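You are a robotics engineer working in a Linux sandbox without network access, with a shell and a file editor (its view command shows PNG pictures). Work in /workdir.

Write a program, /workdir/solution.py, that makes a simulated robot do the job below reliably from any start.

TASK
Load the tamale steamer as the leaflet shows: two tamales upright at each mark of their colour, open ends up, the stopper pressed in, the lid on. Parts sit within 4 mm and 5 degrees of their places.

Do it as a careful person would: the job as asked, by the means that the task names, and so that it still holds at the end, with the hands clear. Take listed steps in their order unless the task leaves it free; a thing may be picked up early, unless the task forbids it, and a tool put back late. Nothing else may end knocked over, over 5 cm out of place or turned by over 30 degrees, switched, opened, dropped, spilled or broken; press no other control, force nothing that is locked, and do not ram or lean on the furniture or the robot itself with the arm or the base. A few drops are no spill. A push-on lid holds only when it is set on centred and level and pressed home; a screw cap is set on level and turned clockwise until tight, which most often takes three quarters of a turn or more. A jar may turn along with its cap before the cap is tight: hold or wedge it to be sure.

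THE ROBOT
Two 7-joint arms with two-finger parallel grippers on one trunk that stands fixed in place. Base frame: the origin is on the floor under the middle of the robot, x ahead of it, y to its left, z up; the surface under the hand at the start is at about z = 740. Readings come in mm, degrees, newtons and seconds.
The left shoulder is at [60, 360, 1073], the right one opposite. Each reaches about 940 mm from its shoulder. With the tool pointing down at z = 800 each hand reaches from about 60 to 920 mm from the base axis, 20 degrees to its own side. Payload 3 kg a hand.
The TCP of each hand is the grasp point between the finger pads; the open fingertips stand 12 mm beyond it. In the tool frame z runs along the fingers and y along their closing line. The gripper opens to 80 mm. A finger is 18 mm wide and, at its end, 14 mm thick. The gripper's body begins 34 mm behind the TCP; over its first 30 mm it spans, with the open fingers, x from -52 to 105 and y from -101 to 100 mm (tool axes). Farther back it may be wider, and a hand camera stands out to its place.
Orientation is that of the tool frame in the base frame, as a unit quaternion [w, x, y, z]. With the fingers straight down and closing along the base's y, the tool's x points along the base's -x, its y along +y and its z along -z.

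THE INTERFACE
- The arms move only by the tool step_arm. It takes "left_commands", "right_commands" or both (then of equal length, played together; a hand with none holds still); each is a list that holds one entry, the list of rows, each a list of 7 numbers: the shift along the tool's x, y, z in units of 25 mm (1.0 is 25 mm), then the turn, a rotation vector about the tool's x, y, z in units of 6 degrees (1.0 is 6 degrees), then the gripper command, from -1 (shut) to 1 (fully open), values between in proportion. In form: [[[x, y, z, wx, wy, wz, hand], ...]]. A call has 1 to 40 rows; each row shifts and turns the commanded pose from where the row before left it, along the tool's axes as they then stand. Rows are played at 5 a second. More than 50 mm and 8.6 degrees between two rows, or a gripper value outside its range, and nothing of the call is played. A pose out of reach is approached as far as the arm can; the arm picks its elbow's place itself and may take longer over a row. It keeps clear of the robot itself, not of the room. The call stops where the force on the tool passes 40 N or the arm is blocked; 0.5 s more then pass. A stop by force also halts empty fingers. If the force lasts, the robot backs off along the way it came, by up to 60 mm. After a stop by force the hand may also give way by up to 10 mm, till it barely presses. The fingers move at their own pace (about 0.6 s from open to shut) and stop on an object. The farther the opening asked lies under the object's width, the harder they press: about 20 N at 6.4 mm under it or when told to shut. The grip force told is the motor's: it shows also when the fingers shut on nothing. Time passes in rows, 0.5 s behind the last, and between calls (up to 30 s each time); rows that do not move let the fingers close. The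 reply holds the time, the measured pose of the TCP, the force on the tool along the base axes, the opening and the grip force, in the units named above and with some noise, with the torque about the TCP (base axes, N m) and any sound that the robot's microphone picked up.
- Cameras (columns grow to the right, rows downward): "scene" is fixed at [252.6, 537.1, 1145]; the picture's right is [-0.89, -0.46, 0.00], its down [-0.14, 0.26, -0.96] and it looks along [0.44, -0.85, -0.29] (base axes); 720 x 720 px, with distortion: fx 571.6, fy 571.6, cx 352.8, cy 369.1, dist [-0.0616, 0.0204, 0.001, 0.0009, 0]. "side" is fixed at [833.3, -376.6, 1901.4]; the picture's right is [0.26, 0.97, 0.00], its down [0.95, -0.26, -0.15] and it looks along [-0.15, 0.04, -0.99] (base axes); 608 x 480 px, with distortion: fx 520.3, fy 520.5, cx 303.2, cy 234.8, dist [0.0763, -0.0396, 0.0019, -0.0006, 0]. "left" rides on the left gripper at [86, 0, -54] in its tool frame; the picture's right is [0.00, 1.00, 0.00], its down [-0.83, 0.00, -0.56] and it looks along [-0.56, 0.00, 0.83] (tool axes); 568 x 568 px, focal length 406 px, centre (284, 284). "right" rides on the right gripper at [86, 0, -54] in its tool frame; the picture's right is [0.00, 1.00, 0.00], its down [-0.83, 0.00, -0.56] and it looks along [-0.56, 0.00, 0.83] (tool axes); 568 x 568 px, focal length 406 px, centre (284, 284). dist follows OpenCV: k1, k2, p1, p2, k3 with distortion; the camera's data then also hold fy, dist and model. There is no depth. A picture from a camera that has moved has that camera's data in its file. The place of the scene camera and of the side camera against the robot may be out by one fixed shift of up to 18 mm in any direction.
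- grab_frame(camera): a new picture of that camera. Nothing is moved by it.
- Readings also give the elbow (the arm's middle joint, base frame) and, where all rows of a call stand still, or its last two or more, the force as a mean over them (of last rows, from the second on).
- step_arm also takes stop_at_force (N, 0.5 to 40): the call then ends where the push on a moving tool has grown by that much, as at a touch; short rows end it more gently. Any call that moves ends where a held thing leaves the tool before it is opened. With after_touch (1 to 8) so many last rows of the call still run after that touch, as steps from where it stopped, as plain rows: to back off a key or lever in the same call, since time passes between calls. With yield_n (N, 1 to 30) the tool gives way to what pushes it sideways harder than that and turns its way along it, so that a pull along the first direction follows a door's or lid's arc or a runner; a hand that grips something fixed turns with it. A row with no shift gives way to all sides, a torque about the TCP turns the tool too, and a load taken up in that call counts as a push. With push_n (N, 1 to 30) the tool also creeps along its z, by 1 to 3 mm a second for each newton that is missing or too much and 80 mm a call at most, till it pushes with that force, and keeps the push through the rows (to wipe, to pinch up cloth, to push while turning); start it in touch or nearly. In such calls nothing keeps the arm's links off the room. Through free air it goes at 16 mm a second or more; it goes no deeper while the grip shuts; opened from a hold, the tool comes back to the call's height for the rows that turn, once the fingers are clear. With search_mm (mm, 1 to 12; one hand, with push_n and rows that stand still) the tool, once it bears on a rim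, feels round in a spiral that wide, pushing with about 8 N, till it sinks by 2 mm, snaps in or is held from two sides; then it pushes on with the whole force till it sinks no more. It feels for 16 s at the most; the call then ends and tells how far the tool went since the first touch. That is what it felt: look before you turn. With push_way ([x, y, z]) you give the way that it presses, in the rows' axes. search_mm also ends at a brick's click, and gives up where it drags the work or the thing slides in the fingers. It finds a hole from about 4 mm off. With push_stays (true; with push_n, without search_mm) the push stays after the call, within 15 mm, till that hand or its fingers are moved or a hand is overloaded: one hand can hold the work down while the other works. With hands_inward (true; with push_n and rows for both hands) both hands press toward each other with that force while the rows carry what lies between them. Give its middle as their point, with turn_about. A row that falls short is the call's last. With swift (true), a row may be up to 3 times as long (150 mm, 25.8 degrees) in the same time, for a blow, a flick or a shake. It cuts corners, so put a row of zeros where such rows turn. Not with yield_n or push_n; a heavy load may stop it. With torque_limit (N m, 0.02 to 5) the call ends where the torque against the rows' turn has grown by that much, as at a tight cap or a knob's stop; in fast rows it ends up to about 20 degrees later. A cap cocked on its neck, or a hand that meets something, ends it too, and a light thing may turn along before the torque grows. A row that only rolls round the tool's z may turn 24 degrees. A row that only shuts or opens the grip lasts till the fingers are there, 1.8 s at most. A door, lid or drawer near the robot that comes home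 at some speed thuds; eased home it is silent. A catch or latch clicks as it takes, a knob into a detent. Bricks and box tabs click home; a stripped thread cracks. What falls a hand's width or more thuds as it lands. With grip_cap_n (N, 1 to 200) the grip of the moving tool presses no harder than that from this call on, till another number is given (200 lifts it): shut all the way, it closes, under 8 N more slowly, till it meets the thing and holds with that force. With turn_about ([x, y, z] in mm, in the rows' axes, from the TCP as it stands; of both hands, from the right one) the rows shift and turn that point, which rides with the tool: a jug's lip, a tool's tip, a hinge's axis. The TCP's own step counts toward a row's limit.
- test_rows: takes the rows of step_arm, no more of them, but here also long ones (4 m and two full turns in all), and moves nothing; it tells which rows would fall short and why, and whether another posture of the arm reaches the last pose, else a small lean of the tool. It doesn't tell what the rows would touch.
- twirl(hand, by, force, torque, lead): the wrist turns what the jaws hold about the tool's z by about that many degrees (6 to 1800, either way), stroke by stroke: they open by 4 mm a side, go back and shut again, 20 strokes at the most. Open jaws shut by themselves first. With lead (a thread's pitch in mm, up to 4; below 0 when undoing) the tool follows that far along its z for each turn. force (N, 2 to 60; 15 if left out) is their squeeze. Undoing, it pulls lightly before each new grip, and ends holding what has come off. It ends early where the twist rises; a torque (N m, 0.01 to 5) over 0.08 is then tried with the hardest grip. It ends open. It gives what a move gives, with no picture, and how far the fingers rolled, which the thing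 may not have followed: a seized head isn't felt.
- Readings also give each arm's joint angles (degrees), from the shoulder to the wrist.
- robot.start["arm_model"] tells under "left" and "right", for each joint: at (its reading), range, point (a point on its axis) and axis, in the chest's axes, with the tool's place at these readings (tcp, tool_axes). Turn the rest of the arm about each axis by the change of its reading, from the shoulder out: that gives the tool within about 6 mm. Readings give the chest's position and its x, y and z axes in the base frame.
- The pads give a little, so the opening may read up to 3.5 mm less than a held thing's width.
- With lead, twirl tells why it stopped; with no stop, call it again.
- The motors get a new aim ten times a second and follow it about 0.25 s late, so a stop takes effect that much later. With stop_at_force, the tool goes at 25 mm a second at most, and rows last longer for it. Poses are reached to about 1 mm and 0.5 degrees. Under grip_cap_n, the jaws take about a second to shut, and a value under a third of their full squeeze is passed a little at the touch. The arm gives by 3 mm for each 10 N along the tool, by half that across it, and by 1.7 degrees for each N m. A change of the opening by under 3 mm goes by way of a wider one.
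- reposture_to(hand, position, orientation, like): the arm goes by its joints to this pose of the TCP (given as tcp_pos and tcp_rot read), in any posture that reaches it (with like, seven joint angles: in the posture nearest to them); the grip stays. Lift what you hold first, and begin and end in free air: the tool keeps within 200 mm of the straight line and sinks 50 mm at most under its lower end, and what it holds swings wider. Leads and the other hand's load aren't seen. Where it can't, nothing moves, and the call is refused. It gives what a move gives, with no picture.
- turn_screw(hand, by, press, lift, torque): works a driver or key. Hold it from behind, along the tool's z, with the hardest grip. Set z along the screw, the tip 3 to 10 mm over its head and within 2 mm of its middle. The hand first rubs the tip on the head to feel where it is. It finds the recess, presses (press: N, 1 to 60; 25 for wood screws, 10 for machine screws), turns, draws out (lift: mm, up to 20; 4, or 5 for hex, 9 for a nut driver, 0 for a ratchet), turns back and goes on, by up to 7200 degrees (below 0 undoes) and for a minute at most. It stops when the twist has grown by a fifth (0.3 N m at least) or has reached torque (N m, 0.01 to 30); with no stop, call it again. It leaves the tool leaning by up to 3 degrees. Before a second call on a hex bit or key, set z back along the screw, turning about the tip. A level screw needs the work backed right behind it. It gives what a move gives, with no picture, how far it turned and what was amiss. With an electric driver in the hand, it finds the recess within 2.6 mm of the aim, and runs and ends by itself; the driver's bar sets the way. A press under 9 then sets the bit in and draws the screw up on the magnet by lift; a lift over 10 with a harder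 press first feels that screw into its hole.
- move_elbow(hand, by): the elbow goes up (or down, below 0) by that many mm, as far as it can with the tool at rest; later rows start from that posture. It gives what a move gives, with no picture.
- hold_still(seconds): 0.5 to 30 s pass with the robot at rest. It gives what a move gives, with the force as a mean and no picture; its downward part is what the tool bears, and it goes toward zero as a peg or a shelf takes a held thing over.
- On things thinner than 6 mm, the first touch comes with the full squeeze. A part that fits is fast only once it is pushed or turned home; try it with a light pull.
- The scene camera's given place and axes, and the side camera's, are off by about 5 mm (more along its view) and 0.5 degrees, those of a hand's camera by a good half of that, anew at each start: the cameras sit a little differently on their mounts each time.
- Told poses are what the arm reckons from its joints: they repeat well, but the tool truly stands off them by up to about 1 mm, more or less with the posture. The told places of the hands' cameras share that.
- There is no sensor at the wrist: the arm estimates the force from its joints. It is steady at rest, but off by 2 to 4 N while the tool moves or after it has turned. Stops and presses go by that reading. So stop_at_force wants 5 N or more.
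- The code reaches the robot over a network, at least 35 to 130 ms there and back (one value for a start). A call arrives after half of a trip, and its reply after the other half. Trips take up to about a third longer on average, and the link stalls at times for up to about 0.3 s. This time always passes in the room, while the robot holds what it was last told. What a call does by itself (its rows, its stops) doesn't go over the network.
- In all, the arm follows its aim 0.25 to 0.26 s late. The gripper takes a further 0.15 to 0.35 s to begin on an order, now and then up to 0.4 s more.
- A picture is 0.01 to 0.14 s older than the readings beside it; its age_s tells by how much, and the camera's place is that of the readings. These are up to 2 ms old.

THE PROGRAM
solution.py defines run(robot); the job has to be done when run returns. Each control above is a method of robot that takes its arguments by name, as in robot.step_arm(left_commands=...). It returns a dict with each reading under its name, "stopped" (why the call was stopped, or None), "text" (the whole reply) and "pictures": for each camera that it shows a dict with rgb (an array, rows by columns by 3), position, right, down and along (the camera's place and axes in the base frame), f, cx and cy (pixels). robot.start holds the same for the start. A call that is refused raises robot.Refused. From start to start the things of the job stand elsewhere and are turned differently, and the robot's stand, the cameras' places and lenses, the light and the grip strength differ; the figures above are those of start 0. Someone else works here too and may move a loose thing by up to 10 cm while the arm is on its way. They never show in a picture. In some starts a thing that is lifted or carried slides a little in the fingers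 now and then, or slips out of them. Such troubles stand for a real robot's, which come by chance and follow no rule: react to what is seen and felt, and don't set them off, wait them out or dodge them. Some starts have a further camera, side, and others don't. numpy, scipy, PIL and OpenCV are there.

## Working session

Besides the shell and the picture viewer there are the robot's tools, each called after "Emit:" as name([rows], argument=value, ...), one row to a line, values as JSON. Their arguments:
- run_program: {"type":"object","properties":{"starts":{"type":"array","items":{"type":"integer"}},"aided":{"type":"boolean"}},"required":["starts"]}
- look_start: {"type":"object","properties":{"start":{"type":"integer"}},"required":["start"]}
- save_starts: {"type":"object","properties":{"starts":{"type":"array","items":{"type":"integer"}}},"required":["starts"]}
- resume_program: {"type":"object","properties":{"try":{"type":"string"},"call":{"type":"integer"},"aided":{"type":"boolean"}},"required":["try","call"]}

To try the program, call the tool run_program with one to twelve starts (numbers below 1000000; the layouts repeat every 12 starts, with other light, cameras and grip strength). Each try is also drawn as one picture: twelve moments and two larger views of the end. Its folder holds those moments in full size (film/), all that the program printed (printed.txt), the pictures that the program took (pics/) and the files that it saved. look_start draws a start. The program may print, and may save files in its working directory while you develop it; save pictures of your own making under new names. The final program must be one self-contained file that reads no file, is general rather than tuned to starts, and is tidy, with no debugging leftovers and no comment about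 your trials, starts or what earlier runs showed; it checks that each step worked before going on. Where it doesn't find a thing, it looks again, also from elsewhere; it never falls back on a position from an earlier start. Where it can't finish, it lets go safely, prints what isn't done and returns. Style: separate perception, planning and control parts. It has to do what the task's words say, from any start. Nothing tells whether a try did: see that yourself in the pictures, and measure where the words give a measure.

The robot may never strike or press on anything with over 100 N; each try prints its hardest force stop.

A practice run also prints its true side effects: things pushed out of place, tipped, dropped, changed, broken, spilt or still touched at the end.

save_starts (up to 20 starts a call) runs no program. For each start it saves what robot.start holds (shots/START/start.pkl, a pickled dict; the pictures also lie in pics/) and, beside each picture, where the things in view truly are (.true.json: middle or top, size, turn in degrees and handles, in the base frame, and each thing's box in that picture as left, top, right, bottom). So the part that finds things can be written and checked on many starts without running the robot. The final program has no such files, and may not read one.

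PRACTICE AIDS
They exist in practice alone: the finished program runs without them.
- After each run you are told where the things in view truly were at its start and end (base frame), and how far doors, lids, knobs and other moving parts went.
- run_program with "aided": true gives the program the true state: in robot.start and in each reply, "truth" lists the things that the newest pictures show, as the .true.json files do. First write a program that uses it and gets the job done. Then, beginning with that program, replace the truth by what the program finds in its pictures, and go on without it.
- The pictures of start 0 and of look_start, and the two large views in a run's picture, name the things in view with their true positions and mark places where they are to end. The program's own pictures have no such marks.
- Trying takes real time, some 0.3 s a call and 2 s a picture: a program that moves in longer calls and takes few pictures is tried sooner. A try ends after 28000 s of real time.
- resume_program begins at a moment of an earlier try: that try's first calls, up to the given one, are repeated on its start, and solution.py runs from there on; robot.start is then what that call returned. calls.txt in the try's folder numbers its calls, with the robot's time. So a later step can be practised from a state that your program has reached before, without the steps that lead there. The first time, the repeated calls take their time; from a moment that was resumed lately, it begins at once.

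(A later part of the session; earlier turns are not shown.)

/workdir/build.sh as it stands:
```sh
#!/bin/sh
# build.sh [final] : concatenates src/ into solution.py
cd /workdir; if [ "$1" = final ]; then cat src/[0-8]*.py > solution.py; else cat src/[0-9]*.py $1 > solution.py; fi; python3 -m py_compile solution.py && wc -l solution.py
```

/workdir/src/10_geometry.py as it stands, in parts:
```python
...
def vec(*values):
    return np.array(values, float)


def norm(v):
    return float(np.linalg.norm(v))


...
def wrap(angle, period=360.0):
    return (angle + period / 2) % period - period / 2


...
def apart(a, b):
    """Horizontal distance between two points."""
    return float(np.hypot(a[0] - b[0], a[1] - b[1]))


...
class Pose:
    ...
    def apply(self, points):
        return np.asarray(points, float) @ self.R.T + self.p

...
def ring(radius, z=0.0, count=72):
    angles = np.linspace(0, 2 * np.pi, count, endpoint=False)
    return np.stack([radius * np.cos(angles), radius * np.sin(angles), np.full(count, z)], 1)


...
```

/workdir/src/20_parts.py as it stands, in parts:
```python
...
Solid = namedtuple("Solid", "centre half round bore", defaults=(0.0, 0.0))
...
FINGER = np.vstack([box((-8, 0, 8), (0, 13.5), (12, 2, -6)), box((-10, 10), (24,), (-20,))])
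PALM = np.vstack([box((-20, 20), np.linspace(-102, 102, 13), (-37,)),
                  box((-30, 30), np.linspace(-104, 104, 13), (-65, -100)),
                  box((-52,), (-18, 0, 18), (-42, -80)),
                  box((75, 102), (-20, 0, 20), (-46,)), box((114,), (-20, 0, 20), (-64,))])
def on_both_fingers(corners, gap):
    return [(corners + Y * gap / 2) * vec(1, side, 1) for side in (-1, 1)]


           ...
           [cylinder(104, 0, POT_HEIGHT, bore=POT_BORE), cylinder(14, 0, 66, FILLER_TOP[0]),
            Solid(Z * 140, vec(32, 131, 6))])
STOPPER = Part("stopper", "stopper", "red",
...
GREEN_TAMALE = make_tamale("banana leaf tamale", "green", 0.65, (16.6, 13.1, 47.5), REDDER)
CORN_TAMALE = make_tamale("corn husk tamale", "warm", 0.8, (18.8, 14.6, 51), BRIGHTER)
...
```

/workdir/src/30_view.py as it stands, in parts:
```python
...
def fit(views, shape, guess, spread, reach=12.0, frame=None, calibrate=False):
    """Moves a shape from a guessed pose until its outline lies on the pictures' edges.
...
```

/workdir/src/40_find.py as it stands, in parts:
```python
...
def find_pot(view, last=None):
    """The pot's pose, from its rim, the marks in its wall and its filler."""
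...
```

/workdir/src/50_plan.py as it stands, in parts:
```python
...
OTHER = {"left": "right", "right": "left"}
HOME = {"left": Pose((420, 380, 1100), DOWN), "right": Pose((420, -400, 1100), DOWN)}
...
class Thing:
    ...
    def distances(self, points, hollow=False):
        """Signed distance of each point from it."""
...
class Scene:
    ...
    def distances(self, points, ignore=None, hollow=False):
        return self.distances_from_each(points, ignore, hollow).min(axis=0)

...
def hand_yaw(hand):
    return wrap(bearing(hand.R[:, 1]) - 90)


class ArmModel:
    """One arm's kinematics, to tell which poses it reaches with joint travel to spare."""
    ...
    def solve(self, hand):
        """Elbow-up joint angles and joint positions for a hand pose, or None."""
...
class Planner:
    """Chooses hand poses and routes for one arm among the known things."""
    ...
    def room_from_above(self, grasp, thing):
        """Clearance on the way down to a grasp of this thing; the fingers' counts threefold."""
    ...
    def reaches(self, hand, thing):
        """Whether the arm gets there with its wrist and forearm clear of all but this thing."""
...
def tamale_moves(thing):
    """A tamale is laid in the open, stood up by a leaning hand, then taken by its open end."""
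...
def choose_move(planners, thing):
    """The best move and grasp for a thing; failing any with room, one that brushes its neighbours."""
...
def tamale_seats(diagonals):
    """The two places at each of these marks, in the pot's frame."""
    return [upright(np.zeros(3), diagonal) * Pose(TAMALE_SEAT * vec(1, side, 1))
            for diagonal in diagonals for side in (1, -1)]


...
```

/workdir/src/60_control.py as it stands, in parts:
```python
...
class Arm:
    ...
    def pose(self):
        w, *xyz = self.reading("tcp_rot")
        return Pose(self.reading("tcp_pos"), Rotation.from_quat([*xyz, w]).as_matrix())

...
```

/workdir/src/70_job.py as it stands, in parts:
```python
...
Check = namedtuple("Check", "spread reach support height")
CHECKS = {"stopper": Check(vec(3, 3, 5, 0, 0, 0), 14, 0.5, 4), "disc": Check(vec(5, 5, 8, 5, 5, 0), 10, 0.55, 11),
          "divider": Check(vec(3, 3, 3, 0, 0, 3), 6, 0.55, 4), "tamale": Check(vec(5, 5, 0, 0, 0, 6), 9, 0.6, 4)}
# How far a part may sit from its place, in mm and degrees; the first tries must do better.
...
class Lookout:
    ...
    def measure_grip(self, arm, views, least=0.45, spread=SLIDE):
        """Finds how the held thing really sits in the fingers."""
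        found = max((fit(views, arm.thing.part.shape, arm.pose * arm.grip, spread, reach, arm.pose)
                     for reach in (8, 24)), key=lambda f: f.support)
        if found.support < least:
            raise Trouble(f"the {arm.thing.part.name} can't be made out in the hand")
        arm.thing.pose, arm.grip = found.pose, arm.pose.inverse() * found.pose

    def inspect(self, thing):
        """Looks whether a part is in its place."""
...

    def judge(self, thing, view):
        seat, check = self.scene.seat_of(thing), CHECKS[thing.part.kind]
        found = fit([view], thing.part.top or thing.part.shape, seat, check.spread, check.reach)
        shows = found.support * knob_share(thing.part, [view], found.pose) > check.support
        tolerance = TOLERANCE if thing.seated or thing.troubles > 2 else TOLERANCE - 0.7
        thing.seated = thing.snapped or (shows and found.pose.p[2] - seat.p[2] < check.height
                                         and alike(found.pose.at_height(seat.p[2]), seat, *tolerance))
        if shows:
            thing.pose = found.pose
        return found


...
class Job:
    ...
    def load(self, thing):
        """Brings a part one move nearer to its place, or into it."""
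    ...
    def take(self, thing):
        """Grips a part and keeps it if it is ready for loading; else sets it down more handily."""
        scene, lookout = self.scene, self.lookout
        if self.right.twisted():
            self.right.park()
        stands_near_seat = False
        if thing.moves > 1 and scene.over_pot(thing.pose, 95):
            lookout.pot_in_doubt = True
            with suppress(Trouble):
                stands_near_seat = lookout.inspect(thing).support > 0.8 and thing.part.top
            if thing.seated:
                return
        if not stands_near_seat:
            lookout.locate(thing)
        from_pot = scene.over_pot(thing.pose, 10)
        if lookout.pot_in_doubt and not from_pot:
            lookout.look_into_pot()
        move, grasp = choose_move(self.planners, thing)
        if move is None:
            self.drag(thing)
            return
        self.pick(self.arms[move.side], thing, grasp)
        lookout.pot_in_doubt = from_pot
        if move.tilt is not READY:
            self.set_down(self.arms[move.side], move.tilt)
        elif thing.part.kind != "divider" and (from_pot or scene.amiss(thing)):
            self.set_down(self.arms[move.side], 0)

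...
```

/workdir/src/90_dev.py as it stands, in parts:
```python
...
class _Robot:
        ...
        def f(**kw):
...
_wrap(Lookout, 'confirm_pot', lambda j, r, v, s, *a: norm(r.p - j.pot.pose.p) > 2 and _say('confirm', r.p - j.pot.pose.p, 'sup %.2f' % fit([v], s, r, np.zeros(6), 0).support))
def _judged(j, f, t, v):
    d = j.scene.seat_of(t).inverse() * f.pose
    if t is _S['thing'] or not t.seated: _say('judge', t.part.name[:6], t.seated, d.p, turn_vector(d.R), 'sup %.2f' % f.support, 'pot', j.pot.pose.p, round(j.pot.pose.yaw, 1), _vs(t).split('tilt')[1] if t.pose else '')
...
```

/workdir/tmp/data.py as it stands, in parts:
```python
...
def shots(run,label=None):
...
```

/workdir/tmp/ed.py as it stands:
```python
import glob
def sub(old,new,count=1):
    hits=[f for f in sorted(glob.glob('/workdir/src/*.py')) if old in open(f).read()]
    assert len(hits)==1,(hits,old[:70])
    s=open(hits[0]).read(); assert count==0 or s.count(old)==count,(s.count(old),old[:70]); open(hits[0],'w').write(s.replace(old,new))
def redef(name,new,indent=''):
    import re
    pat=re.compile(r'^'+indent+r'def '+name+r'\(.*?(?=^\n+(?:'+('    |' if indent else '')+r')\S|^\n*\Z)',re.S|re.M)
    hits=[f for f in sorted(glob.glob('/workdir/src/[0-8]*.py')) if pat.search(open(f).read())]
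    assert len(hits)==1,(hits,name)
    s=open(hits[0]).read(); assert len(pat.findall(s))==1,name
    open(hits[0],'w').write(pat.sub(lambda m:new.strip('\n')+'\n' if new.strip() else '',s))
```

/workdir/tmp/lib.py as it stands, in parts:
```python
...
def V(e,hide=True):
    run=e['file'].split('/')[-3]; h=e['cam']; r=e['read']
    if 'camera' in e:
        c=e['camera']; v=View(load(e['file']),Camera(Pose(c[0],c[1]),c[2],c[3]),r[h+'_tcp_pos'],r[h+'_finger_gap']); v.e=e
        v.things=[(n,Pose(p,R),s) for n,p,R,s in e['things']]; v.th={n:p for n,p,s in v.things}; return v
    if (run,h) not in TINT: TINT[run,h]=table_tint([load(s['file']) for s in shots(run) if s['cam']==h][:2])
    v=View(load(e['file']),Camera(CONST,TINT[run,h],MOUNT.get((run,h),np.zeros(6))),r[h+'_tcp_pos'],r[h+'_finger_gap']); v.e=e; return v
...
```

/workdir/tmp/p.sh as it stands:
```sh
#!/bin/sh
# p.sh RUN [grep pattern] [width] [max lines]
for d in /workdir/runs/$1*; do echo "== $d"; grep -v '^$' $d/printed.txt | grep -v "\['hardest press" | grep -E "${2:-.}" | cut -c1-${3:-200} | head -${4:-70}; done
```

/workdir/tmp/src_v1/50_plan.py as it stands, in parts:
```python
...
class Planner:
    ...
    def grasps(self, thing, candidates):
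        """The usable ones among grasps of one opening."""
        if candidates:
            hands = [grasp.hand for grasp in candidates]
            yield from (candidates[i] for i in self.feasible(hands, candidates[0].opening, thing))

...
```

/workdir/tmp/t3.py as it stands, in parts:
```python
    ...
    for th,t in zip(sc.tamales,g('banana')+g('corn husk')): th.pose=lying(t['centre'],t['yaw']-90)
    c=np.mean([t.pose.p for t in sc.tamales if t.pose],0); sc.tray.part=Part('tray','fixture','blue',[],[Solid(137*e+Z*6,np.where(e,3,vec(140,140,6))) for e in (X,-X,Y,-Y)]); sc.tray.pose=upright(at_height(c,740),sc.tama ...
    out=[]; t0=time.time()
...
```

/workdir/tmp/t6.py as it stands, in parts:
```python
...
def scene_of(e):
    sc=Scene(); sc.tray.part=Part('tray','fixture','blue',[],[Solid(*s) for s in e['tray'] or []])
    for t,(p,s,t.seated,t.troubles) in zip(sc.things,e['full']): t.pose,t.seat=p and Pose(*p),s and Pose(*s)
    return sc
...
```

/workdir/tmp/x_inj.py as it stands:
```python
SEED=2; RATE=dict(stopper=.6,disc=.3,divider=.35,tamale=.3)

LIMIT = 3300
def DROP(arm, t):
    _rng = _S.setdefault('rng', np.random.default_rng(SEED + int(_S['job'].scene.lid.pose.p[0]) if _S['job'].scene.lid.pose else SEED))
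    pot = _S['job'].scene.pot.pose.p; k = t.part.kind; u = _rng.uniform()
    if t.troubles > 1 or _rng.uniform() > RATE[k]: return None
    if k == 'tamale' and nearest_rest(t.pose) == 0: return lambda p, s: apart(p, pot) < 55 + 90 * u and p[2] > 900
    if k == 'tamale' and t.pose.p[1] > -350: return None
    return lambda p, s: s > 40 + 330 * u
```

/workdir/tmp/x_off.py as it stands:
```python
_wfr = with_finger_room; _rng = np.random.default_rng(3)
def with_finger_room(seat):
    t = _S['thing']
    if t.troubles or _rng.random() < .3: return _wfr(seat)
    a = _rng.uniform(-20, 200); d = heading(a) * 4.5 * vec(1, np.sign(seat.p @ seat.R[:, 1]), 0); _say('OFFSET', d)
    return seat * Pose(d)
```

Emit:
run_program(starts=[74,110], aided=true)

```text
start 74: the program ran to its end; ended at 1064 s after 504 calls; force stops 0; side effects: none; picture: runs/032_start74/film.png
truly, at the start (base frame, mm): steaming rack middle [459.0, -214.0, 769.0], turned 179.0 degrees; wide divider middle [617.0, 116.0, 788.0], turned -36.0 degrees; narrow divider middle [645.0, 155.0, 788.0], turned -36.0 degrees; banana leaf tamale middle [539.0, -436.0, 760.0], turned -92.0 degrees; banana leaf tamale middle [663.0, -518.0, 760.0], turned -96.0 degrees; corn husk tamale middle [534.0, -506.0, 760.0], turned -93.0 degrees; corn husk tamale middle [524.0, -645.0, 760.0], turned -95.0 degrees; banana leaf tamale middle [529.0, -574.0, 760.0], turned -92.0 degrees; banana leaf tamale middle [653.0, -656.0, 760.0], turned -96.0 degrees; corn husk tamale middle [669.0, -446.0, 760.0], turned -93.0 degrees; corn husk tamale middle [659.0, -586.0, 760.0], turned -95.0 degrees; steamer lid middle [852.0, -1.0, 766.0], turned -89.0 degrees; filler stopper middle [551.0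, -51.0, 754.0], turned 46.0 degrees; tamale tray middle [595.0, -546.0, 746.0], turned -94.0 degrees; divider holder middle [631.0, 136.0, 751.0], turned -36.0 degrees; press lever middle [38.0, -682.0, 774.0], turned 92.0 degrees
truly, at the end (base frame, mm): steaming rack middle [766.0, -239.0, 773.0], turned -170.0 degrees; wide divider middle [765.0, -239.0, 816.0], turned -90.0 degrees; narrow divider middle [765.0, -238.0, 816.0], turned -180.0 degrees; banana leaf tamale middle [707.0, -216.0, 828.0], turned 136.0 degrees; banana leaf tamale middle [741.0, -183.0, 828.0], turned 137.0 degrees; corn husk tamale middle [534.0, -506.0, 760.0], turned -93.0 degrees; corn husk tamale middle [524.0, -645.0, 760.0], turned -95.0 degrees; banana leaf tamale middle [824.0, -264.0, 828.0], turned -44.0 degrees; banana leaf tamale middle [790.0, -297.0, 828.0], turned 136.0 degrees; corn husk tamale middle [788.0, -178.0, 828.0], turned 45.0 degrees; corn husk tamale middle [659.0, -586.0, 760.0], turned -95.0 degrees; steamer lid middle [852.0, -1.0, 766.0], turned -89.0 degrees; filler stopper middle [640.0, -240.0, 792.0], turned 27.0 degrees; crank nut middle [545.0, 380.0, 748.0], turned -90.0 degrees; mill crank middle [547.0, 493.0, 777.0], turned -87.0 degrees; corn hopper middle [650.0, 370.0, 767.0], turned -90.0 degrees

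start 110: the program ran to its end; ended at 971 s after 464 calls; force stops 0; side effects: none; picture: runs/032_start110/film.png
truly, at the start (base frame, mm): steaming rack middle [459.0, -214.0, 769.0], turned 179.0 degrees; wide divider middle [617.0, 116.0, 788.0], turned -36.0 degrees; narrow divider middle [645.0, 155.0, 788.0], turned -36.0 degrees; banana leaf tamale middle [539.0, -436.0, 760.0], turned -92.0 degrees; banana leaf tamale middle [663.0, -518.0, 760.0], turned -96.0 degrees; corn husk tamale middle [534.0, -506.0, 760.0], turned -93.0 degrees; corn husk tamale middle [524.0, -645.0, 760.0], turned -95.0 degrees; banana leaf tamale middle [529.0, -574.0, 760.0], turned -92.0 degrees; banana leaf tamale middle [653.0, -656.0, 760.0], turned -96.0 degrees; corn husk tamale middle [669.0, -446.0, 760.0], turned -93.0 degrees; corn husk tamale middle [659.0, -586.0, 760.0], turned -95.0 degrees; steamer lid middle [852.0, -1.0, 766.0], turned -89.0 degrees; filler stopper middle [551.0, -51.0, 754.0], turned 46.0 degrees; cone strainer middle [160.0, -645.0, 765.0], turned -180.0 degrees
truly, at the end (base frame, mm): steaming rack middle [765.0, -240.0, 773.0], turned -170.0 degrees; wide divider middle [767.0, -239.0, 816.0], turned -90.0 degrees; narrow divider middle [766.0, -238.0, 816.0], turned -180.0 degrees; banana leaf tamale middle [708.0, -215.0, 828.0], turned 135.0 degrees; banana leaf tamale middle [741.0, -181.0, 828.0], turned 136.0 degrees; corn husk tamale middle [534.0, -506.0, 760.0], turned -93.0 degrees; corn husk tamale middle [524.0, -645.0, 760.0], turned -95.0 degrees; banana leaf tamale middle [824.0, -264.0, 828.0], turned -44.0 degrees; banana leaf tamale middle [792.0, -296.0, 828.0], turned 136.0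 degrees; corn husk tamale middle [789.0, -178.0, 828.0], turned 45.0 degrees; corn husk tamale middle [659.0, -586.0, 760.0], turned -95.0 degrees; steamer lid middle [852.0, -1.0, 766.0], turned -89.0 degrees; filler stopper middle [640.0, -240.0, 792.0], turned 27.0 degrees; crank nut middle [545.0, 380.0, 748.0], turned -90.0 degrees; corn hopper middle [650.0, 370.0, 767.0], turned -90.0 degrees; tamale tray middle [595.0, -546.0, 746.0], turned -94.0 degrees
```

```bash
cd /workdir/tmp && ./p.sh 032_start74 . 170 400 | sed -n '8,60p'
```

```text
  [60 108] STEP wide divider 2 
  [95 173] judge wide d True [0.3 0.6 0.3] [ 0.  0. -0.] sup 0.82 pot [ 765.2 -239.6  741.2] -0.0  0.0 err [-0.4 -0.3  1.5] (-90.0 0)
  [95 173] STEP narrow divider 3 
  [135 244] judge narrow True [ 0.1 -0.9  2.4] [0. 0. 0.] sup 0.92 pot [ 765.3 -239.5  741. ] -0.0  0.0 ERR [1.4 0.6 3.3] (-180.0 0)
  [135 244] STEP banana leaf tamale 7 
  [193 347] judge banana True [-0.2  2.4  0. ] [ 0.   0.  -0.8] sup 0.89 pot [ 765.3 -239.5  741. ] -0.0  0.0 err [-0.2  0.1  1. ] (136.0 0)
  [193 347] STEP banana leaf tamale 5 
  [249 449] judge banana True [-0.2 -0.6  0. ] [0.  0.  1.7] sup 0.92 pot [ 765.4 -239.6  740.9] -0.0  0.0 err [-0.5  0.6  0.9] (136.0 0)
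  [249 449] STEP banana leaf tamale 4 
  [287 524] OFFSET [-1.4  4.3  0. ]
  [300 547] judge banana False [-0.2  5.3  0. ] [ 0.   0.  -0.1] sup 0.85 pot [ 765.5 -239.6  741. ] 0.1  0.0 err [0. 0. 1.] (135.0 0)
Loading the banana leaf tamale: it doesn't sit in its place.
  [303 556] judge banana False [-0.   5.3  0. ] [0.  0.  0.2] sup 0.83 pot [ 765.8 -239.7  740.8] 0.2  0.0 err [ 0.4 -0.1  0.8] (135.0 0)
  [317 591] locate banana [500.4 -59.5 793.4] yaw 135 tilt 0.1 err [0.4 0.5 1.4] (-45.0 0) score 0.78
  [327 608] grip banana [ 823.3 -263.6  973.8] yaw 135 tilt 0.5 err [-0.7 -0.6  0.8] (-45.0 1) [ 0.4  0.7 50.4] sup 0.72
  [342 630] judge banana True [0.5 1.  0. ] [0.  0.  0.3] sup 0.84 pot [ 765.8 -239.6  741. ] 0.2  0.0 err [-0.2  0.6  1. ] (-45.0 0)
  [342 630] STEP banana leaf tamale 6 
  [393 729] judge banana True [-0.7 -1.8  0. ] [0.  0.  2.9] sup 0.94 pot [ 765.6 -239.8  741.2] 0.2  0.0 err [-0.5  0.7  1.2] (136.0 0)
  [393 729] STEP corn husk tamale 8 
  [433 806] OFFSET [0.4 4.5 0. ]
  [449 831] judge corn h False [ 0.5 -0.5  0. ] [ 0.   0.  -3.6] sup 0.52 pot [ 765.6 -238.8  741.2] 0.4  0.1 err [ 0.5 -1.8  2.5] (45.0 0)
Loading the corn husk tamale: it doesn't sit in its place.
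  [452 840] judge corn h False [1. 5. 0.] [ 0.   0.  -1.4] sup 0.90 pot [ 765.7 -238.9  741. ] 0.4  0.0 err [-0.1  0.3  1. ] (45.0 0)
  [452 840] drag corn h [ 787.9 -177.7  829. ] yaw 44 tilt 0.0 err [-0.1  0.3  1. ] (45.0 0)
Loading the corn husk tamale: it lies where no hand can grip it.
  [455 857] judge corn h False [1. 5. 0.] [ 0.   0.  -1.5] sup 0.88 pot [ 765.7 -238.7  741. ] 0.4  0.0 err [-0.1  0.5  1. ] (45.0 0)
  [455 857] drag corn h [ 787.9 -177.5  829. ] yaw 44 tilt 0.0 err [-0.1  0.5  1. ] (45.0 0)
Loading the corn husk tamale: it lies where no hand can grip it.
  [458 878] judge corn h False [ 0.1 -0.4  0. ] [ 0.   0.  -2.8] sup 0.45 pot [ 765.6 -239.   741.1] 0.4  0.0 err [-0.1  0.5  1. ] (45.0 0)
  [466 899] askew 200 0.49 (array([ 788. , -179.2,  831. ]), 0)
  [466 899] search corn husk tamale
Loading the corn husk tamale: the corn husk tamale is nowhere to be seen.
  [491 972] judge corn h False [0.9 4.9 0. ] [ 0.   0.  -2.6] sup 0.81 pot [ 765.5 -239.2  741. ] 0.4  0.0 err [-0.3 -0.1  1. ] (45.0 0)
  [491 972] drag corn h [ 787.7 -178.1  829. ] yaw 43 tilt 0.0 err [-0.3 -0.1  1. ] (45.0 0)
Loading the corn husk tamale: it lies where no hand can grip it.
  [494 990] judge corn h False [1. 5. 0.] [ 0.   0.  -1.1] sup 0.89 pot [ 765.6 -238.9  741. ] 0.4  0.0 err [-0.2  0.3  1. ] (45.0 0)
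  [494 990] drag corn h [ 787.8 -177.7  829. ] yaw 44 tilt 0.0 err [-0.2  0.3  1. ] (45.0 0)
Loading the corn husk tamale: it lies where no hand can grip it.
  [497 1010] judge corn h False [0.9 5.  0. ] [ 0.   0.  -1.4] sup 0.90 pot [ 765.5 -238.9  740.9] 0.4  0.0 err [-0.3  0.3  0.9] (45.0 0)
  [497 1010] drag corn h [ 787.7 -177.7  828.9] yaw 44 tilt 0.0 err [-0.3  0.3  0.9] (45.0 0)
Loading the corn husk tamale: it lies where no hand can grip it.
  [500 1028] judge corn h False [1. 5. 0.] [ 0.   0.  -1.5] sup 0.92 pot [ 765.4 -239.   741.1] 0.4  0.0 err [-0.3  0.2  1.1] (45.0 0)
  [500 1028] drag corn h [ 787.7 -177.8  829.1] yaw 44 tilt 0.0 err [-0.3  0.2  1.1] (45.0 0)
Loading the corn husk tamale: it lies where no hand can grip it.
  [503 1048] judge corn h False [1. 5. 0.] [ 0.   0.  -1.3] sup 0.90 pot [ 765.7 -238.6  740.9] 0.4  0.0 err [-0.1  0.6  0.9] (45.0 0)
  [503 1048] drag corn h [ 787.9 -177.4  828.9] yaw 44 tilt 0.0 err [-0.1  0.6  0.9] (45.0 0)
Loading the corn husk tamale: it lies where no hand can grip it.
Not in place: corn husk tamale, corn husk tamale, corn husk tamale, corn husk tamale, lid.
```

```bash
cd /workdir/tmp && sed -i 's/leaflet_behind(sc.tray)/leaflet_behind(sc.tray,sc.pot)/' t3.py; cat > t12.py <<'EOF'
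from t6 import *
st=pickle.load(open('../shots/0/start.pkl','rb'))
E={e['n']:e for e in shots('032_start74')}
sc=scene_of(E[455]); t=sc.parts[8]; print(t.pose.p,t.pose.yaw,t.pose.tilt)
P={k:Planner(ArmModel(st,k),sc,HOME[OTHER[k]].p) for k in OTHER}
for mv in tamale_moves(t):
    r=np.array([P['right'].room_from_above(g,t) for g in mv.grasps]); i=r.argmax(); print(mv.tilt,len(r),r.max(),P['right'].reaches(mv.grasps[i].hand,t),P['right'].model.solve(mv.grasps[i].hand) is not None)
    for g in (mv.grasps[0],mv.grasps[i]):
        pts=g.hand.apply(np.vstack([PALM,*on_both_fingers(FINGER,g.opening)])); print(g.hand.p,hand_yaw(g.hand),g.opening,[(o.part.name[:5],o.pose.p.round(),round(o.distances(pts,True).min(),1)) for o in sc.things if o.pose and o is not t and o.distances(pts,True).min()<5])
print(choose_move(P,t)[0] is not None)
EOF
python t12.py
```

```text
[ 787.9  -177.66  829.03] 44.02590898796629 1.9090959104164224e-06
ready 2 -15.0 True True
[ 787.9  -177.66  879.03] 44.02590898796629 52 [('pot', array([ 766., -239.,  741.]), np.float64(-2.0))]
[ 787.9  -177.66  879.03] 44.02590898796629 52 [('pot', array([ 766., -239.,  741.]), np.float64(-2.0))]
0 324 -12.0 True True
[ 787.9  -177.66  880.03] 44.02590898796629 38.6 [('pot', array([ 766., -239.,  741.]), np.float64(-3.0))]
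[ 787.9  -177.66  880.03] 44.02590898796629 38.6 [('pot', array([ 766., -239.,  741.]), np.float64(-3.0))]
False
```

```bash
cd /workdir/tmp && python - <<'EOF'
from ed import *
sub("Solid(Z * 140, vec(32, 131, 6))])","*(Solid(vec(0, y, 140), vec(32, 15, 6)) for y in (-116, 116))])")
sub('''        found = fit([view], thing.part.top or thing.part.shape, seat, check.spread, check.reach)
''','''        guesses = [seat] + [seat + shift for shift in ring(5.0, count=6) if thing.part.kind == "tamale"]
        found = best_fit(fit([view], thing.part.top or thing.part.shape, guess, check.spread, check.reach)
                         for guess in guesses)
''')
sub('''        found = max((fit(views, arm.thing.part.shape, arm.pose * arm.grip, spread, reach, arm.pose)
                     for reach in (8, 24)), key=lambda f: f.support)
''','''        found = best_fit(fit(views, arm.thing.part.shape, arm.pose * arm.grip, spread, reach, arm.pose)
                         for reach in (8, 24))
''')
open('../src/30_view.py','a').write('''def best_fit(fits):
    return max(fits, key=lambda found: found.support)


''')
EOF
tail -8 ../src/30_view.py; python t12.py | tail -5; cat > t15.py <<'EOF'
from t6 import *
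from multiprocessing import Pool
def one(run):
    out=[]
    for e in shots(run,'look_into_pot'):
        sc=scene_of(e); v=V(e); pot=find_pot(v,sc.pot.pose)
        if not pot or not sc.narrow.seated: continue
        T=[t for t in e['truth'] if 'tamale' in t['name'] and 'tray' not in t['name']]
        for part,D in ((GREEN_TAMALE,(135,315)),(CORN_TAMALE,(45,225))):
            for s in tamale_seats(D):
                seat=pot*s; F=[fit([v],part.top,g,CHECKS['tamale'].spread,9) for g in [seat]+[seat+d for d in ring(5.,count=6)]]; f=best_fit(F)
                t=min(T,key=lambda t:norm(t['centre']-seat.p),default=None); there=t is not None and norm(t['centre']-seat.p)<12
                out.append([part is CORN_TAMALE,there,F[0].support,f.support,apart(F[0].pose.p,t['centre']) if there else 0,apart(f.pose.p,t['centre']) if there else 0,apart(f.pose.p,seat.p),wrap(f.pose.yaw-t['yaw'],180) if there else 0])
    return out
runs=[os.path.basename(p) for k in ('031','032') for p in sorted(glob.glob('../runs/%s_*'%k))]
with Pool(2) as p: D=np.array(sum(p.map(one,runs),[]),float)
for c in (0,1):
    d=D[(D[:,0]==c)&(D[:,1]==1)]; n=D[(D[:,0]==c)&(D[:,1]==0)]
    print(c,len(d),'sup0',np.sort(d[:,2])[:5],'sup',np.sort(d[:,3])[:5],'err0',np.sort(d[:,4])[::-1][:4],d[:,4].mean().round(2),'err',np.sort(d[:,5])[::-1][:4],d[:,5].mean().round(2),'yaw',np.sort(abs(d[:,7]))[::-1][:4],'| empty',len(n),np.sort(n[:,3])[::-1][:5])
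EOF
time python t15.py
```

```text
    on_edge = (abs(offsets - slopes @ step) < 1.5) * np.clip(strengths / 0.02 - 0.5, 0, 1)
    return Fit(pose, on_edge.sum() / max(len(on_edge), 20), len(on_edge) / max(totals.sum(), 1))


def best_fit(fits):
    return max(fits, key=lambda found: found.support)


[ 787.9  -177.66  879.03] 44.02590898796629 52 [('pot', array([ 766., -239.,  741.]), np.float64(0.3))]
0 324 6.919871219476875 True True
[ 787.9  -177.66  880.03] 44.02590898796629 38.6 [('pot', array([ 766., -239.,  741.]), np.float64(-1.0))]
[ 787.9  -177.66  880.03] 64.02590898796629 41.44197724670365 [('banan', array([ 740., -182.,  829.]), np.float64(2.3))]
True
0 568 sup0 [0.77 0.77 0.8  0.81 0.81] sup [0.77 0.77 0.8  0.81 0.82] err0 [2.41 2.33 2.26 2.23] 1.09 err [2.41 2.35 2.28 2.28] 1.09 yaw [2.53 2.47 2.44 2.44] | empty 140 [0.63 0.62 0.61 0.6  0.6 ]
1 382 sup0 [0.45 0.45 0.48 0.48 0.5 ] sup [0.8  0.82 0.84 0.85 0.86] err0 [8.28 5.79 5.68 5.44] 1.45 err [2.1  2.02 1.95 1.89] 1.06 yaw [1.43 1.27 1.21 1.2 ] | empty 326 [0.57 0.56 0.51 0.48 0.48]
real	1m58.612s
user	3m39.975s
sys	0m0.436s
```

```bash
cd /workdir/tmp && python - <<'EOF'
from ed import *
sub("Check(vec(5, 5, 0, 0, 0, 6), 9, 0.6, 4)","Check(vec(5, 5, 0, 0, 0, 6), 9, 0.69, 4)")
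sub('''    def judge(self, thing, view):
''','''    def judge(self, thing, view):
        """Notes whether a part is in its place; tells whether it shows there or close by."""
''')
sub('''            thing.pose = found.pose
        return found
''','''            thing.pose = found.pose
        return shows
''')
sub("lookout.inspect(thing).support > 0.8 and thing.part.top",'lookout.inspect(thing) and thing.part.kind == "tamale"')
sub('''def _judged(j, f, t, v):
''','''_bf = best_fit
def best_fit(f): _S['fit'] = _bf(f); return _S['fit']
def _judged(j, f, t, v):
    f = _S['fit']
''')
EOF
cd .. && sed -i 's/_rng.random() < .3/_rng.random() < .1/' tmp/x_off.py && ./build.sh tmp/x_off.py && cd tmp && python t3.py 2>&1 | tail -14 | cut -c1-200
```

```text
2120 solution.py
0 rest 500,-60/59 t0 501,-60/155 xmin 543 li:r-25,r45>drag left 160 34 5s
1 rest 500,-60/59 t0 501,-60/155 xmin 559 li:r-25,r15>drag left 178 18 3s
2 rest 500,-60/59 t0 501,-60/155 xmin 524 li:r-25,r45>l-25/30 2s
3 rest 500,-60/59 t0 501,-60/155 xmin 566 co:r89,r169>r-11/17 li:r-25,r15>drag left -171 18 3s
4 rest 500,-60/59 t0 501,-60/155 xmin 542 li:r-25,r15>drag left 176 59 8s
5 rest 500,-60/59 t0 501,-60/155 xmin 611 li:r-25,r15>drag left 156 35 5s
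6 rest 500,-60/59 t0 501,-60/155 xmin 526 li:r5,r45>l-25/30 2s
7 rest 500,-60/59 t0 501,-60/155 xmin 574 li:r-25,r45>drag left 170 18 3s
8 rest 500,-60/59 t0 501,-60/155 xmin 568 li:r-25,r15>drag left -173 35 5s
9 rest 500,-60/59 t0 501,-60/155 xmin 562 co:r87,r167>r-13/36 li:r-25,r15>drag left -173 35 4s
10 rest 500,-60/59 t0 501,-60/155 xmin 610 co:r102,r121>r1/36 li:r-25,r15>drag left -172 18 2s
11 rest 500,-60/59 t0 501,-60/155 xmin 601 co:r95,r175>r-5/17 li:r-25,r15>drag left -173 35 5s
```

Emit:
run_program(starts=[74,110], aided=true)

```text
start 74: the program ran to its end; ended at 1784 s after 932 calls; force stops 0; side effects: none; picture: runs/033_start74/film.png
truly, at the start (base frame, mm): steaming rack middle [459.0, -214.0, 769.0], turned 179.0 degrees; wide divider middle [617.0, 116.0, 788.0], turned -36.0 degrees; narrow divider middle [645.0, 155.0, 788.0], turned -36.0 degrees; banana leaf tamale middle [539.0, -436.0, 760.0], turned -92.0 degrees; banana leaf tamale middle [663.0, -518.0, 760.0], turned -96.0 degrees; corn husk tamale middle [534.0, -506.0, 760.0], turned -93.0 degrees; corn husk tamale middle [524.0, -645.0, 760.0], turned -95.0 degrees; banana leaf tamale middle [529.0, -574.0, 760.0], turned -92.0 degrees; banana leaf tamale middle [653.0, -656.0, 760.0], turned -96.0 degrees; corn husk tamale middle [669.0, -446.0, 760.0], turned -93.0 degrees; corn husk tamale middle [659.0, -586.0, 760.0], turned -95.0 degrees; steamer lid middle [852.0, -1.0, 766.0], turned -89.0 degrees; filler stopper middle [551.0, -51.0, 754.0], turned 46.0 degrees; tamale tray middle [595.0, -546.0, 746.0], turned -94.0 degrees; divider holder middle [631.0, 136.0, 751.0], turned -36.0 degrees; press lever middle [38.0, -682.0, 774.0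], turned 92.0 degrees
truly, at the end (base frame, mm): steaming rack middle [769.0, -239.0, 773.0], turned -170.0 degrees; wide divider middle [769.0, -239.0, 816.0], turned -89.0 degrees; narrow divider middle [770.0, -239.0, 816.0], turned -179.0 degrees; banana leaf tamale middle [711.0, -215.0, 828.0], turned 137.0 degrees; banana leaf tamale middle [743.0, -182.0, 828.0], turned 137.0 degrees; corn husk tamale middle [827.0, -214.0, 828.0], turned 48.0 degrees; corn husk tamale middle [712.0, -265.0, 828.0], turned -130.0 degrees; banana leaf tamale middle [828.0, -263.0, 828.0], turned -44.0 degrees; banana leaf tamale middle [795.0, -297.0, 828.0], turned -44.0 degrees; corn husk tamale middle [793.0, -181.0, 828.0], turned 49.0 degrees; corn husk tamale middle [746.0, -298.0, 828.0], turned -133.0 degrees; steamer lid middle [770.0, -239.0, 918.0], turned -112.0 degrees; filler stopper middle [644.0, -241.0, 792.0], turned 26.0 degrees; crank nut middle [545.0, 380.0, 748.0], turned -90.0 degrees; mill crank middle [547.0, 493.0, 777.0], turned -87.0 degrees; corn hopper middle [650.0, 370.0, 767.0], turned -90.0 degrees

start 110: the program ran to its end; ended at 1770 s after 924 calls; force stops 0; side effects: none; picture: runs/033_start110/film.png
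truly, at the start (base frame, mm): steaming rack middle [459.0, -214.0, 769.0], turned 179.0 degrees; wide divider middle [617.0, 116.0, 788.0], turned -36.0 degrees; narrow divider middle [645.0, 155.0, 788.0], turned -36.0 degrees; banana leaf tamale middle [539.0, -436.0, 760.0], turned -92.0 degrees; banana leaf tamale middle [663.0, -518.0, 760.0], turned -96.0 degrees; corn husk tamale middle [534.0, -506.0, 760.0], turned -93.0 degrees; corn husk tamale middle [524.0, -645.0, 760.0], turned -95.0 degrees; banana leaf tamale middle [529.0, -574.0, 760.0], turned -92.0 degrees; banana leaf tamale middle [653.0, -656.0, 760.0], turned -96.0 degrees; corn husk tamale middle [669.0, -446.0, 760.0], turned -93.0 degrees; corn husk tamale middle [659.0, -586.0, 760.0], turned -95.0 degrees; steamer lid middle [852.0, -1.0, 766.0], turned -89.0 degrees; filler stopper middle [551.0, -51.0, 754.0], turned 46.0 degrees; cone strainer middle [160.0, -645.0, 765.0], turned -180.0 degrees
truly, at the end (base frame, mm): steaming rack middle [765.0, -241.0, 773.0], turned -171.0 degrees; wide divider middle [766.0, -241.0, 816.0], turned -90.0 degrees; narrow divider middle [766.0, -241.0, 816.0], turned 180.0 degrees; banana leaf tamale middle [708.0, -216.0, 828.0], turned 135.0 degrees; banana leaf tamale middle [742.0, -183.0, 828.0], turned 135.0 degrees; corn husk tamale middle [825.0, -217.0, 828.0], turned 44.0 degrees; corn husk tamale middle [708.0, -264.0, 828.0], turned -134.0 degrees; banana leaf tamale middle [823.0, -266.0, 828.0], turned -45.0 degrees; banana leaf tamale middle [791.0, -298.0, 828.0], turned -44.0 degrees; corn husk tamale middle [792.0, -183.0, 828.0], turned 45.0 degrees; corn husk tamale middle [742.0, -299.0, 828.0], turned -135.0 degrees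; steamer lid middle [767.0, -242.0, 918.0], turned -114.0 degrees; filler stopper middle [641.0, -240.0, 792.0], turned 26.0 degrees; crank nut middle [545.0, 380.0, 748.0], turned -90.0 degrees; corn hopper middle [650.0, 370.0, 767.0], turned -90.0 degrees; tamale tray middle [595.0, -546.0, 746.0], turned -94.0 degrees
```

```bash
cd /workdir/tmp && ./p.sh 033_start74 'judge|Load|OFFS|felt|!!|steamer|Not' 150 400 | sed -n '5,70p' | cut -c1-125; ./p.sh 033_start110 'Load|felt|!!|steamer|Not' 150 400 | sort | uniq -c
```

```text
  [100 171] judge wide d True [-1.2  0.2  0.3] [ 0.   0.  -0.1] sup 0.86 pot [ 765.5 -239.6  741. ] 0.2  0.0 err [-0.7  0.2  
  [137 237] judge narrow True [-0.9  0.6  0.6] [ 0.  0. -0.] sup 0.88 pot [ 765.7 -239.3  741.1] 0.2  0.0 err [-0.2  0.3  1.6
  [188 334] judge banana True [0.9 1.4 0. ] [ 0.   0.  -0.5] sup 0.92 pot [ 765.8 -239.4  741. ] 0.2  0.0 err [0.2 0.5 1. ] (
  [229 412] OFFSET [-4.1 -1.8  0. ]
  [245 437] judge banana False [-3.9 -2.   0. ] [0.  0.  0.5] sup 0.90 pot [ 766.3 -239.5  741.1] 0.1  0.0 err [-0.1  1.   1.
Loading the banana leaf tamale: it doesn't sit in its place.
  [248 446] judge banana False [-3.8 -2.   0. ] [0.  0.  0.2] sup 0.95 pot [ 766.2 -239.4  741. ] 0.1  0.0 err [-0.3  1.1  1.
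  [285 510] judge banana True [ 1.7 -0.6  0. ] [0.  0.  0.8] sup 0.91 pot [ 768.1 -238.8  740.9] -0.7  0.0 err [0.6 1.  0.9] 
  [324 587] OFFSET [4.5 0.1 0. ]
  [346 618] judge banana False [5.8 0.2 0. ] [0.  0.  0.3] sup 0.84 pot [ 770.5 -238.5  741. ] 0.5  0.0 err [0.9 0.5 1. ] (13
Loading the banana leaf tamale: it doesn't sit in its place.
  [349 627] judge banana False [5.8 0.1 0. ] [0.  0.  0.1] sup 0.86 pot [ 770.7 -238.6  741. ] 0.5  0.0 err [1.  0.5 1. ] (13
  [387 701] judge banana True [-0.3  1.7  0. ] [0.  0.  1.1] sup 0.89 pot [ 770.6 -238.5  741.3] 0.5  0.0 err [-0.4  0.8  1.3
  [432 784] OFFSET [ 0.4 -4.5  0. ]
  [445 806] judge banana False [ 0.5 -5.3  0. ] [0.  0.  1.1] sup 0.91 pot [ 770.4 -238.3  741.1] 0.5  0.0 err [-0.1  0.9  1.
Loading the banana leaf tamale: it doesn't sit in its place.
  [448 815] judge banana False [ 0.5 -5.5  0. ] [0.  0.  0.8] sup 0.91 pot [ 770.7 -238.6  741.2] 0.5  0.0 err [0.2 0.5 1.2] 
  [486 889] judge banana True [ 0.4 -1.6  0. ] [ 0.   0.  -0.3] sup 0.85 pot [ 770.5 -238.5  741.2] 0.5  0.0 err [0.6 0.4 1.2
  [533 984] OFFSET [-3.5  2.8  0. ]
  [546 1007] judge corn h False [-3.3  2.9  0. ] [0. 0. 0.] sup 0.93 pot [ 770.4 -238.6  740.8] 0.5  0.0 err [-0.   1.2  0.8]
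Loading the corn husk tamale: it doesn't sit in its place.
  [549 1016] judge corn h False [-3.3  2.9  0. ] [0.  0.  0.4] sup 0.91 pot [ 770.4 -238.8  741.1] 0.4  0.0 err [0.1 0.9 1.1]
  [587 1091] judge corn h True [0.  2.2 0. ] [0.  0.  0.8] sup 0.93 pot [ 770.5 -238.5  741. ] 0.4  0.0 err [-0.   1.1  1. ] 
  [628 1177] OFFSET [ 1.8 -4.1  0. ]
  [641 1201] judge corn h False [ 1.6 -5.7  0. ] [0.  0.  0.1] sup 0.94 pot [ 770.3 -238.7  741.1] 0.5  0.0 err [0.2 0.4 1.1]
Loading the corn husk tamale: it doesn't sit in its place.
  [644 1211] judge corn h False [ 1.6 -5.7  0. ] [ 0.   0.  -0.4] sup 0.92 pot [ 770.7 -238.5  741.1] 0.5  0.0 err [0.5 0.5 1
  [687 1288] judge corn h True [ 0.5 -1.   0. ] [0.  0.  2.4] sup 0.97 pot [ 770.7 -238.7  741. ] 0.4  0.0 err [0.5 0.8 1. ] 
  [734 1378] OFFSET [1.2 4.3 0. ]
  [749 1403] judge corn h False [0.8 5.1 0. ] [ 0.   0.  -1.8] sup 0.80 pot [ 770.5 -238.5  741.1] 0.4  0.0 err [-0.4  0.3  1
Loading the corn husk tamale: it doesn't sit in its place.
  [752 1413] judge corn h False [0.7 5.1 0. ] [ 0.   0.  -2.1] sup 0.79 pot [ 770.7 -238.6  741. ] 0.4  0.0 err [-0.2  0.2  1
  [791 1495] judge corn h True [0.8 1.3 0. ] [ 0.   0.  -0.4] sup 0.83 pot [ 770.7 -238.9  741. ] 0.7  0.0 err [-0.6  0.4  1.
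  [833 1580] OFFSET [-3.6 -2.8  0. ]
  [848 1605] judge corn h False [-1.7 -3.5  0. ] [0.  0.  1.3] sup 0.90 pot [ 770.5 -239.   741. ] 0.7  0.0 err [-0.2  0.5  1
Loading the corn husk tamale: it doesn't sit in its place.
  [851 1615] judge corn h False [-1.6 -3.4  0. ] [0.  0.  0.9] sup 0.87 pot [ 770.6 -238.9  740.7] 0.7  0.0 err [-0.2  0.4  0
  [888 1694] judge corn h True [ 1.4 -1.8  0. ] [0.  0.  3.3] sup 0.95 pot [ 770. -239.  741.] 0.5  0.0 err [-0.8  0.3  1. ] 
  [925 1773] !! step_arm right [770.2, -239.2, 938.4] [-1.5, -0.1, -1.2]  []
  [931 1781] judge lid True [-0.  -0.8  0.2] [ 0. -0.  0.] sup 0.99 pot [ 770. -239.  741.] 0.5  0.0 err [-0.  -0.8  0.3] (-1
The steamer is loaded.
      1   [34 61] !! step_arm right [639.4, -239.0, 806.3] [0.4, -1.5, 1.5]  ['heard: snap']
      1   [917 1760] !! step_arm right [767.3, -241.2, 937.4] [1.7, -0.5, -0.2]  []
      1 == /workdir/runs/033_start110
      3 Loading the banana leaf tamale: it doesn't sit in its place.
      4 Loading the corn husk tamale: it doesn't sit in its place.
      1 The steamer is loaded.
```

```bash
cd /workdir && ./build.sh tmp/x_inj.py
```

```text
2124 solution.py
```

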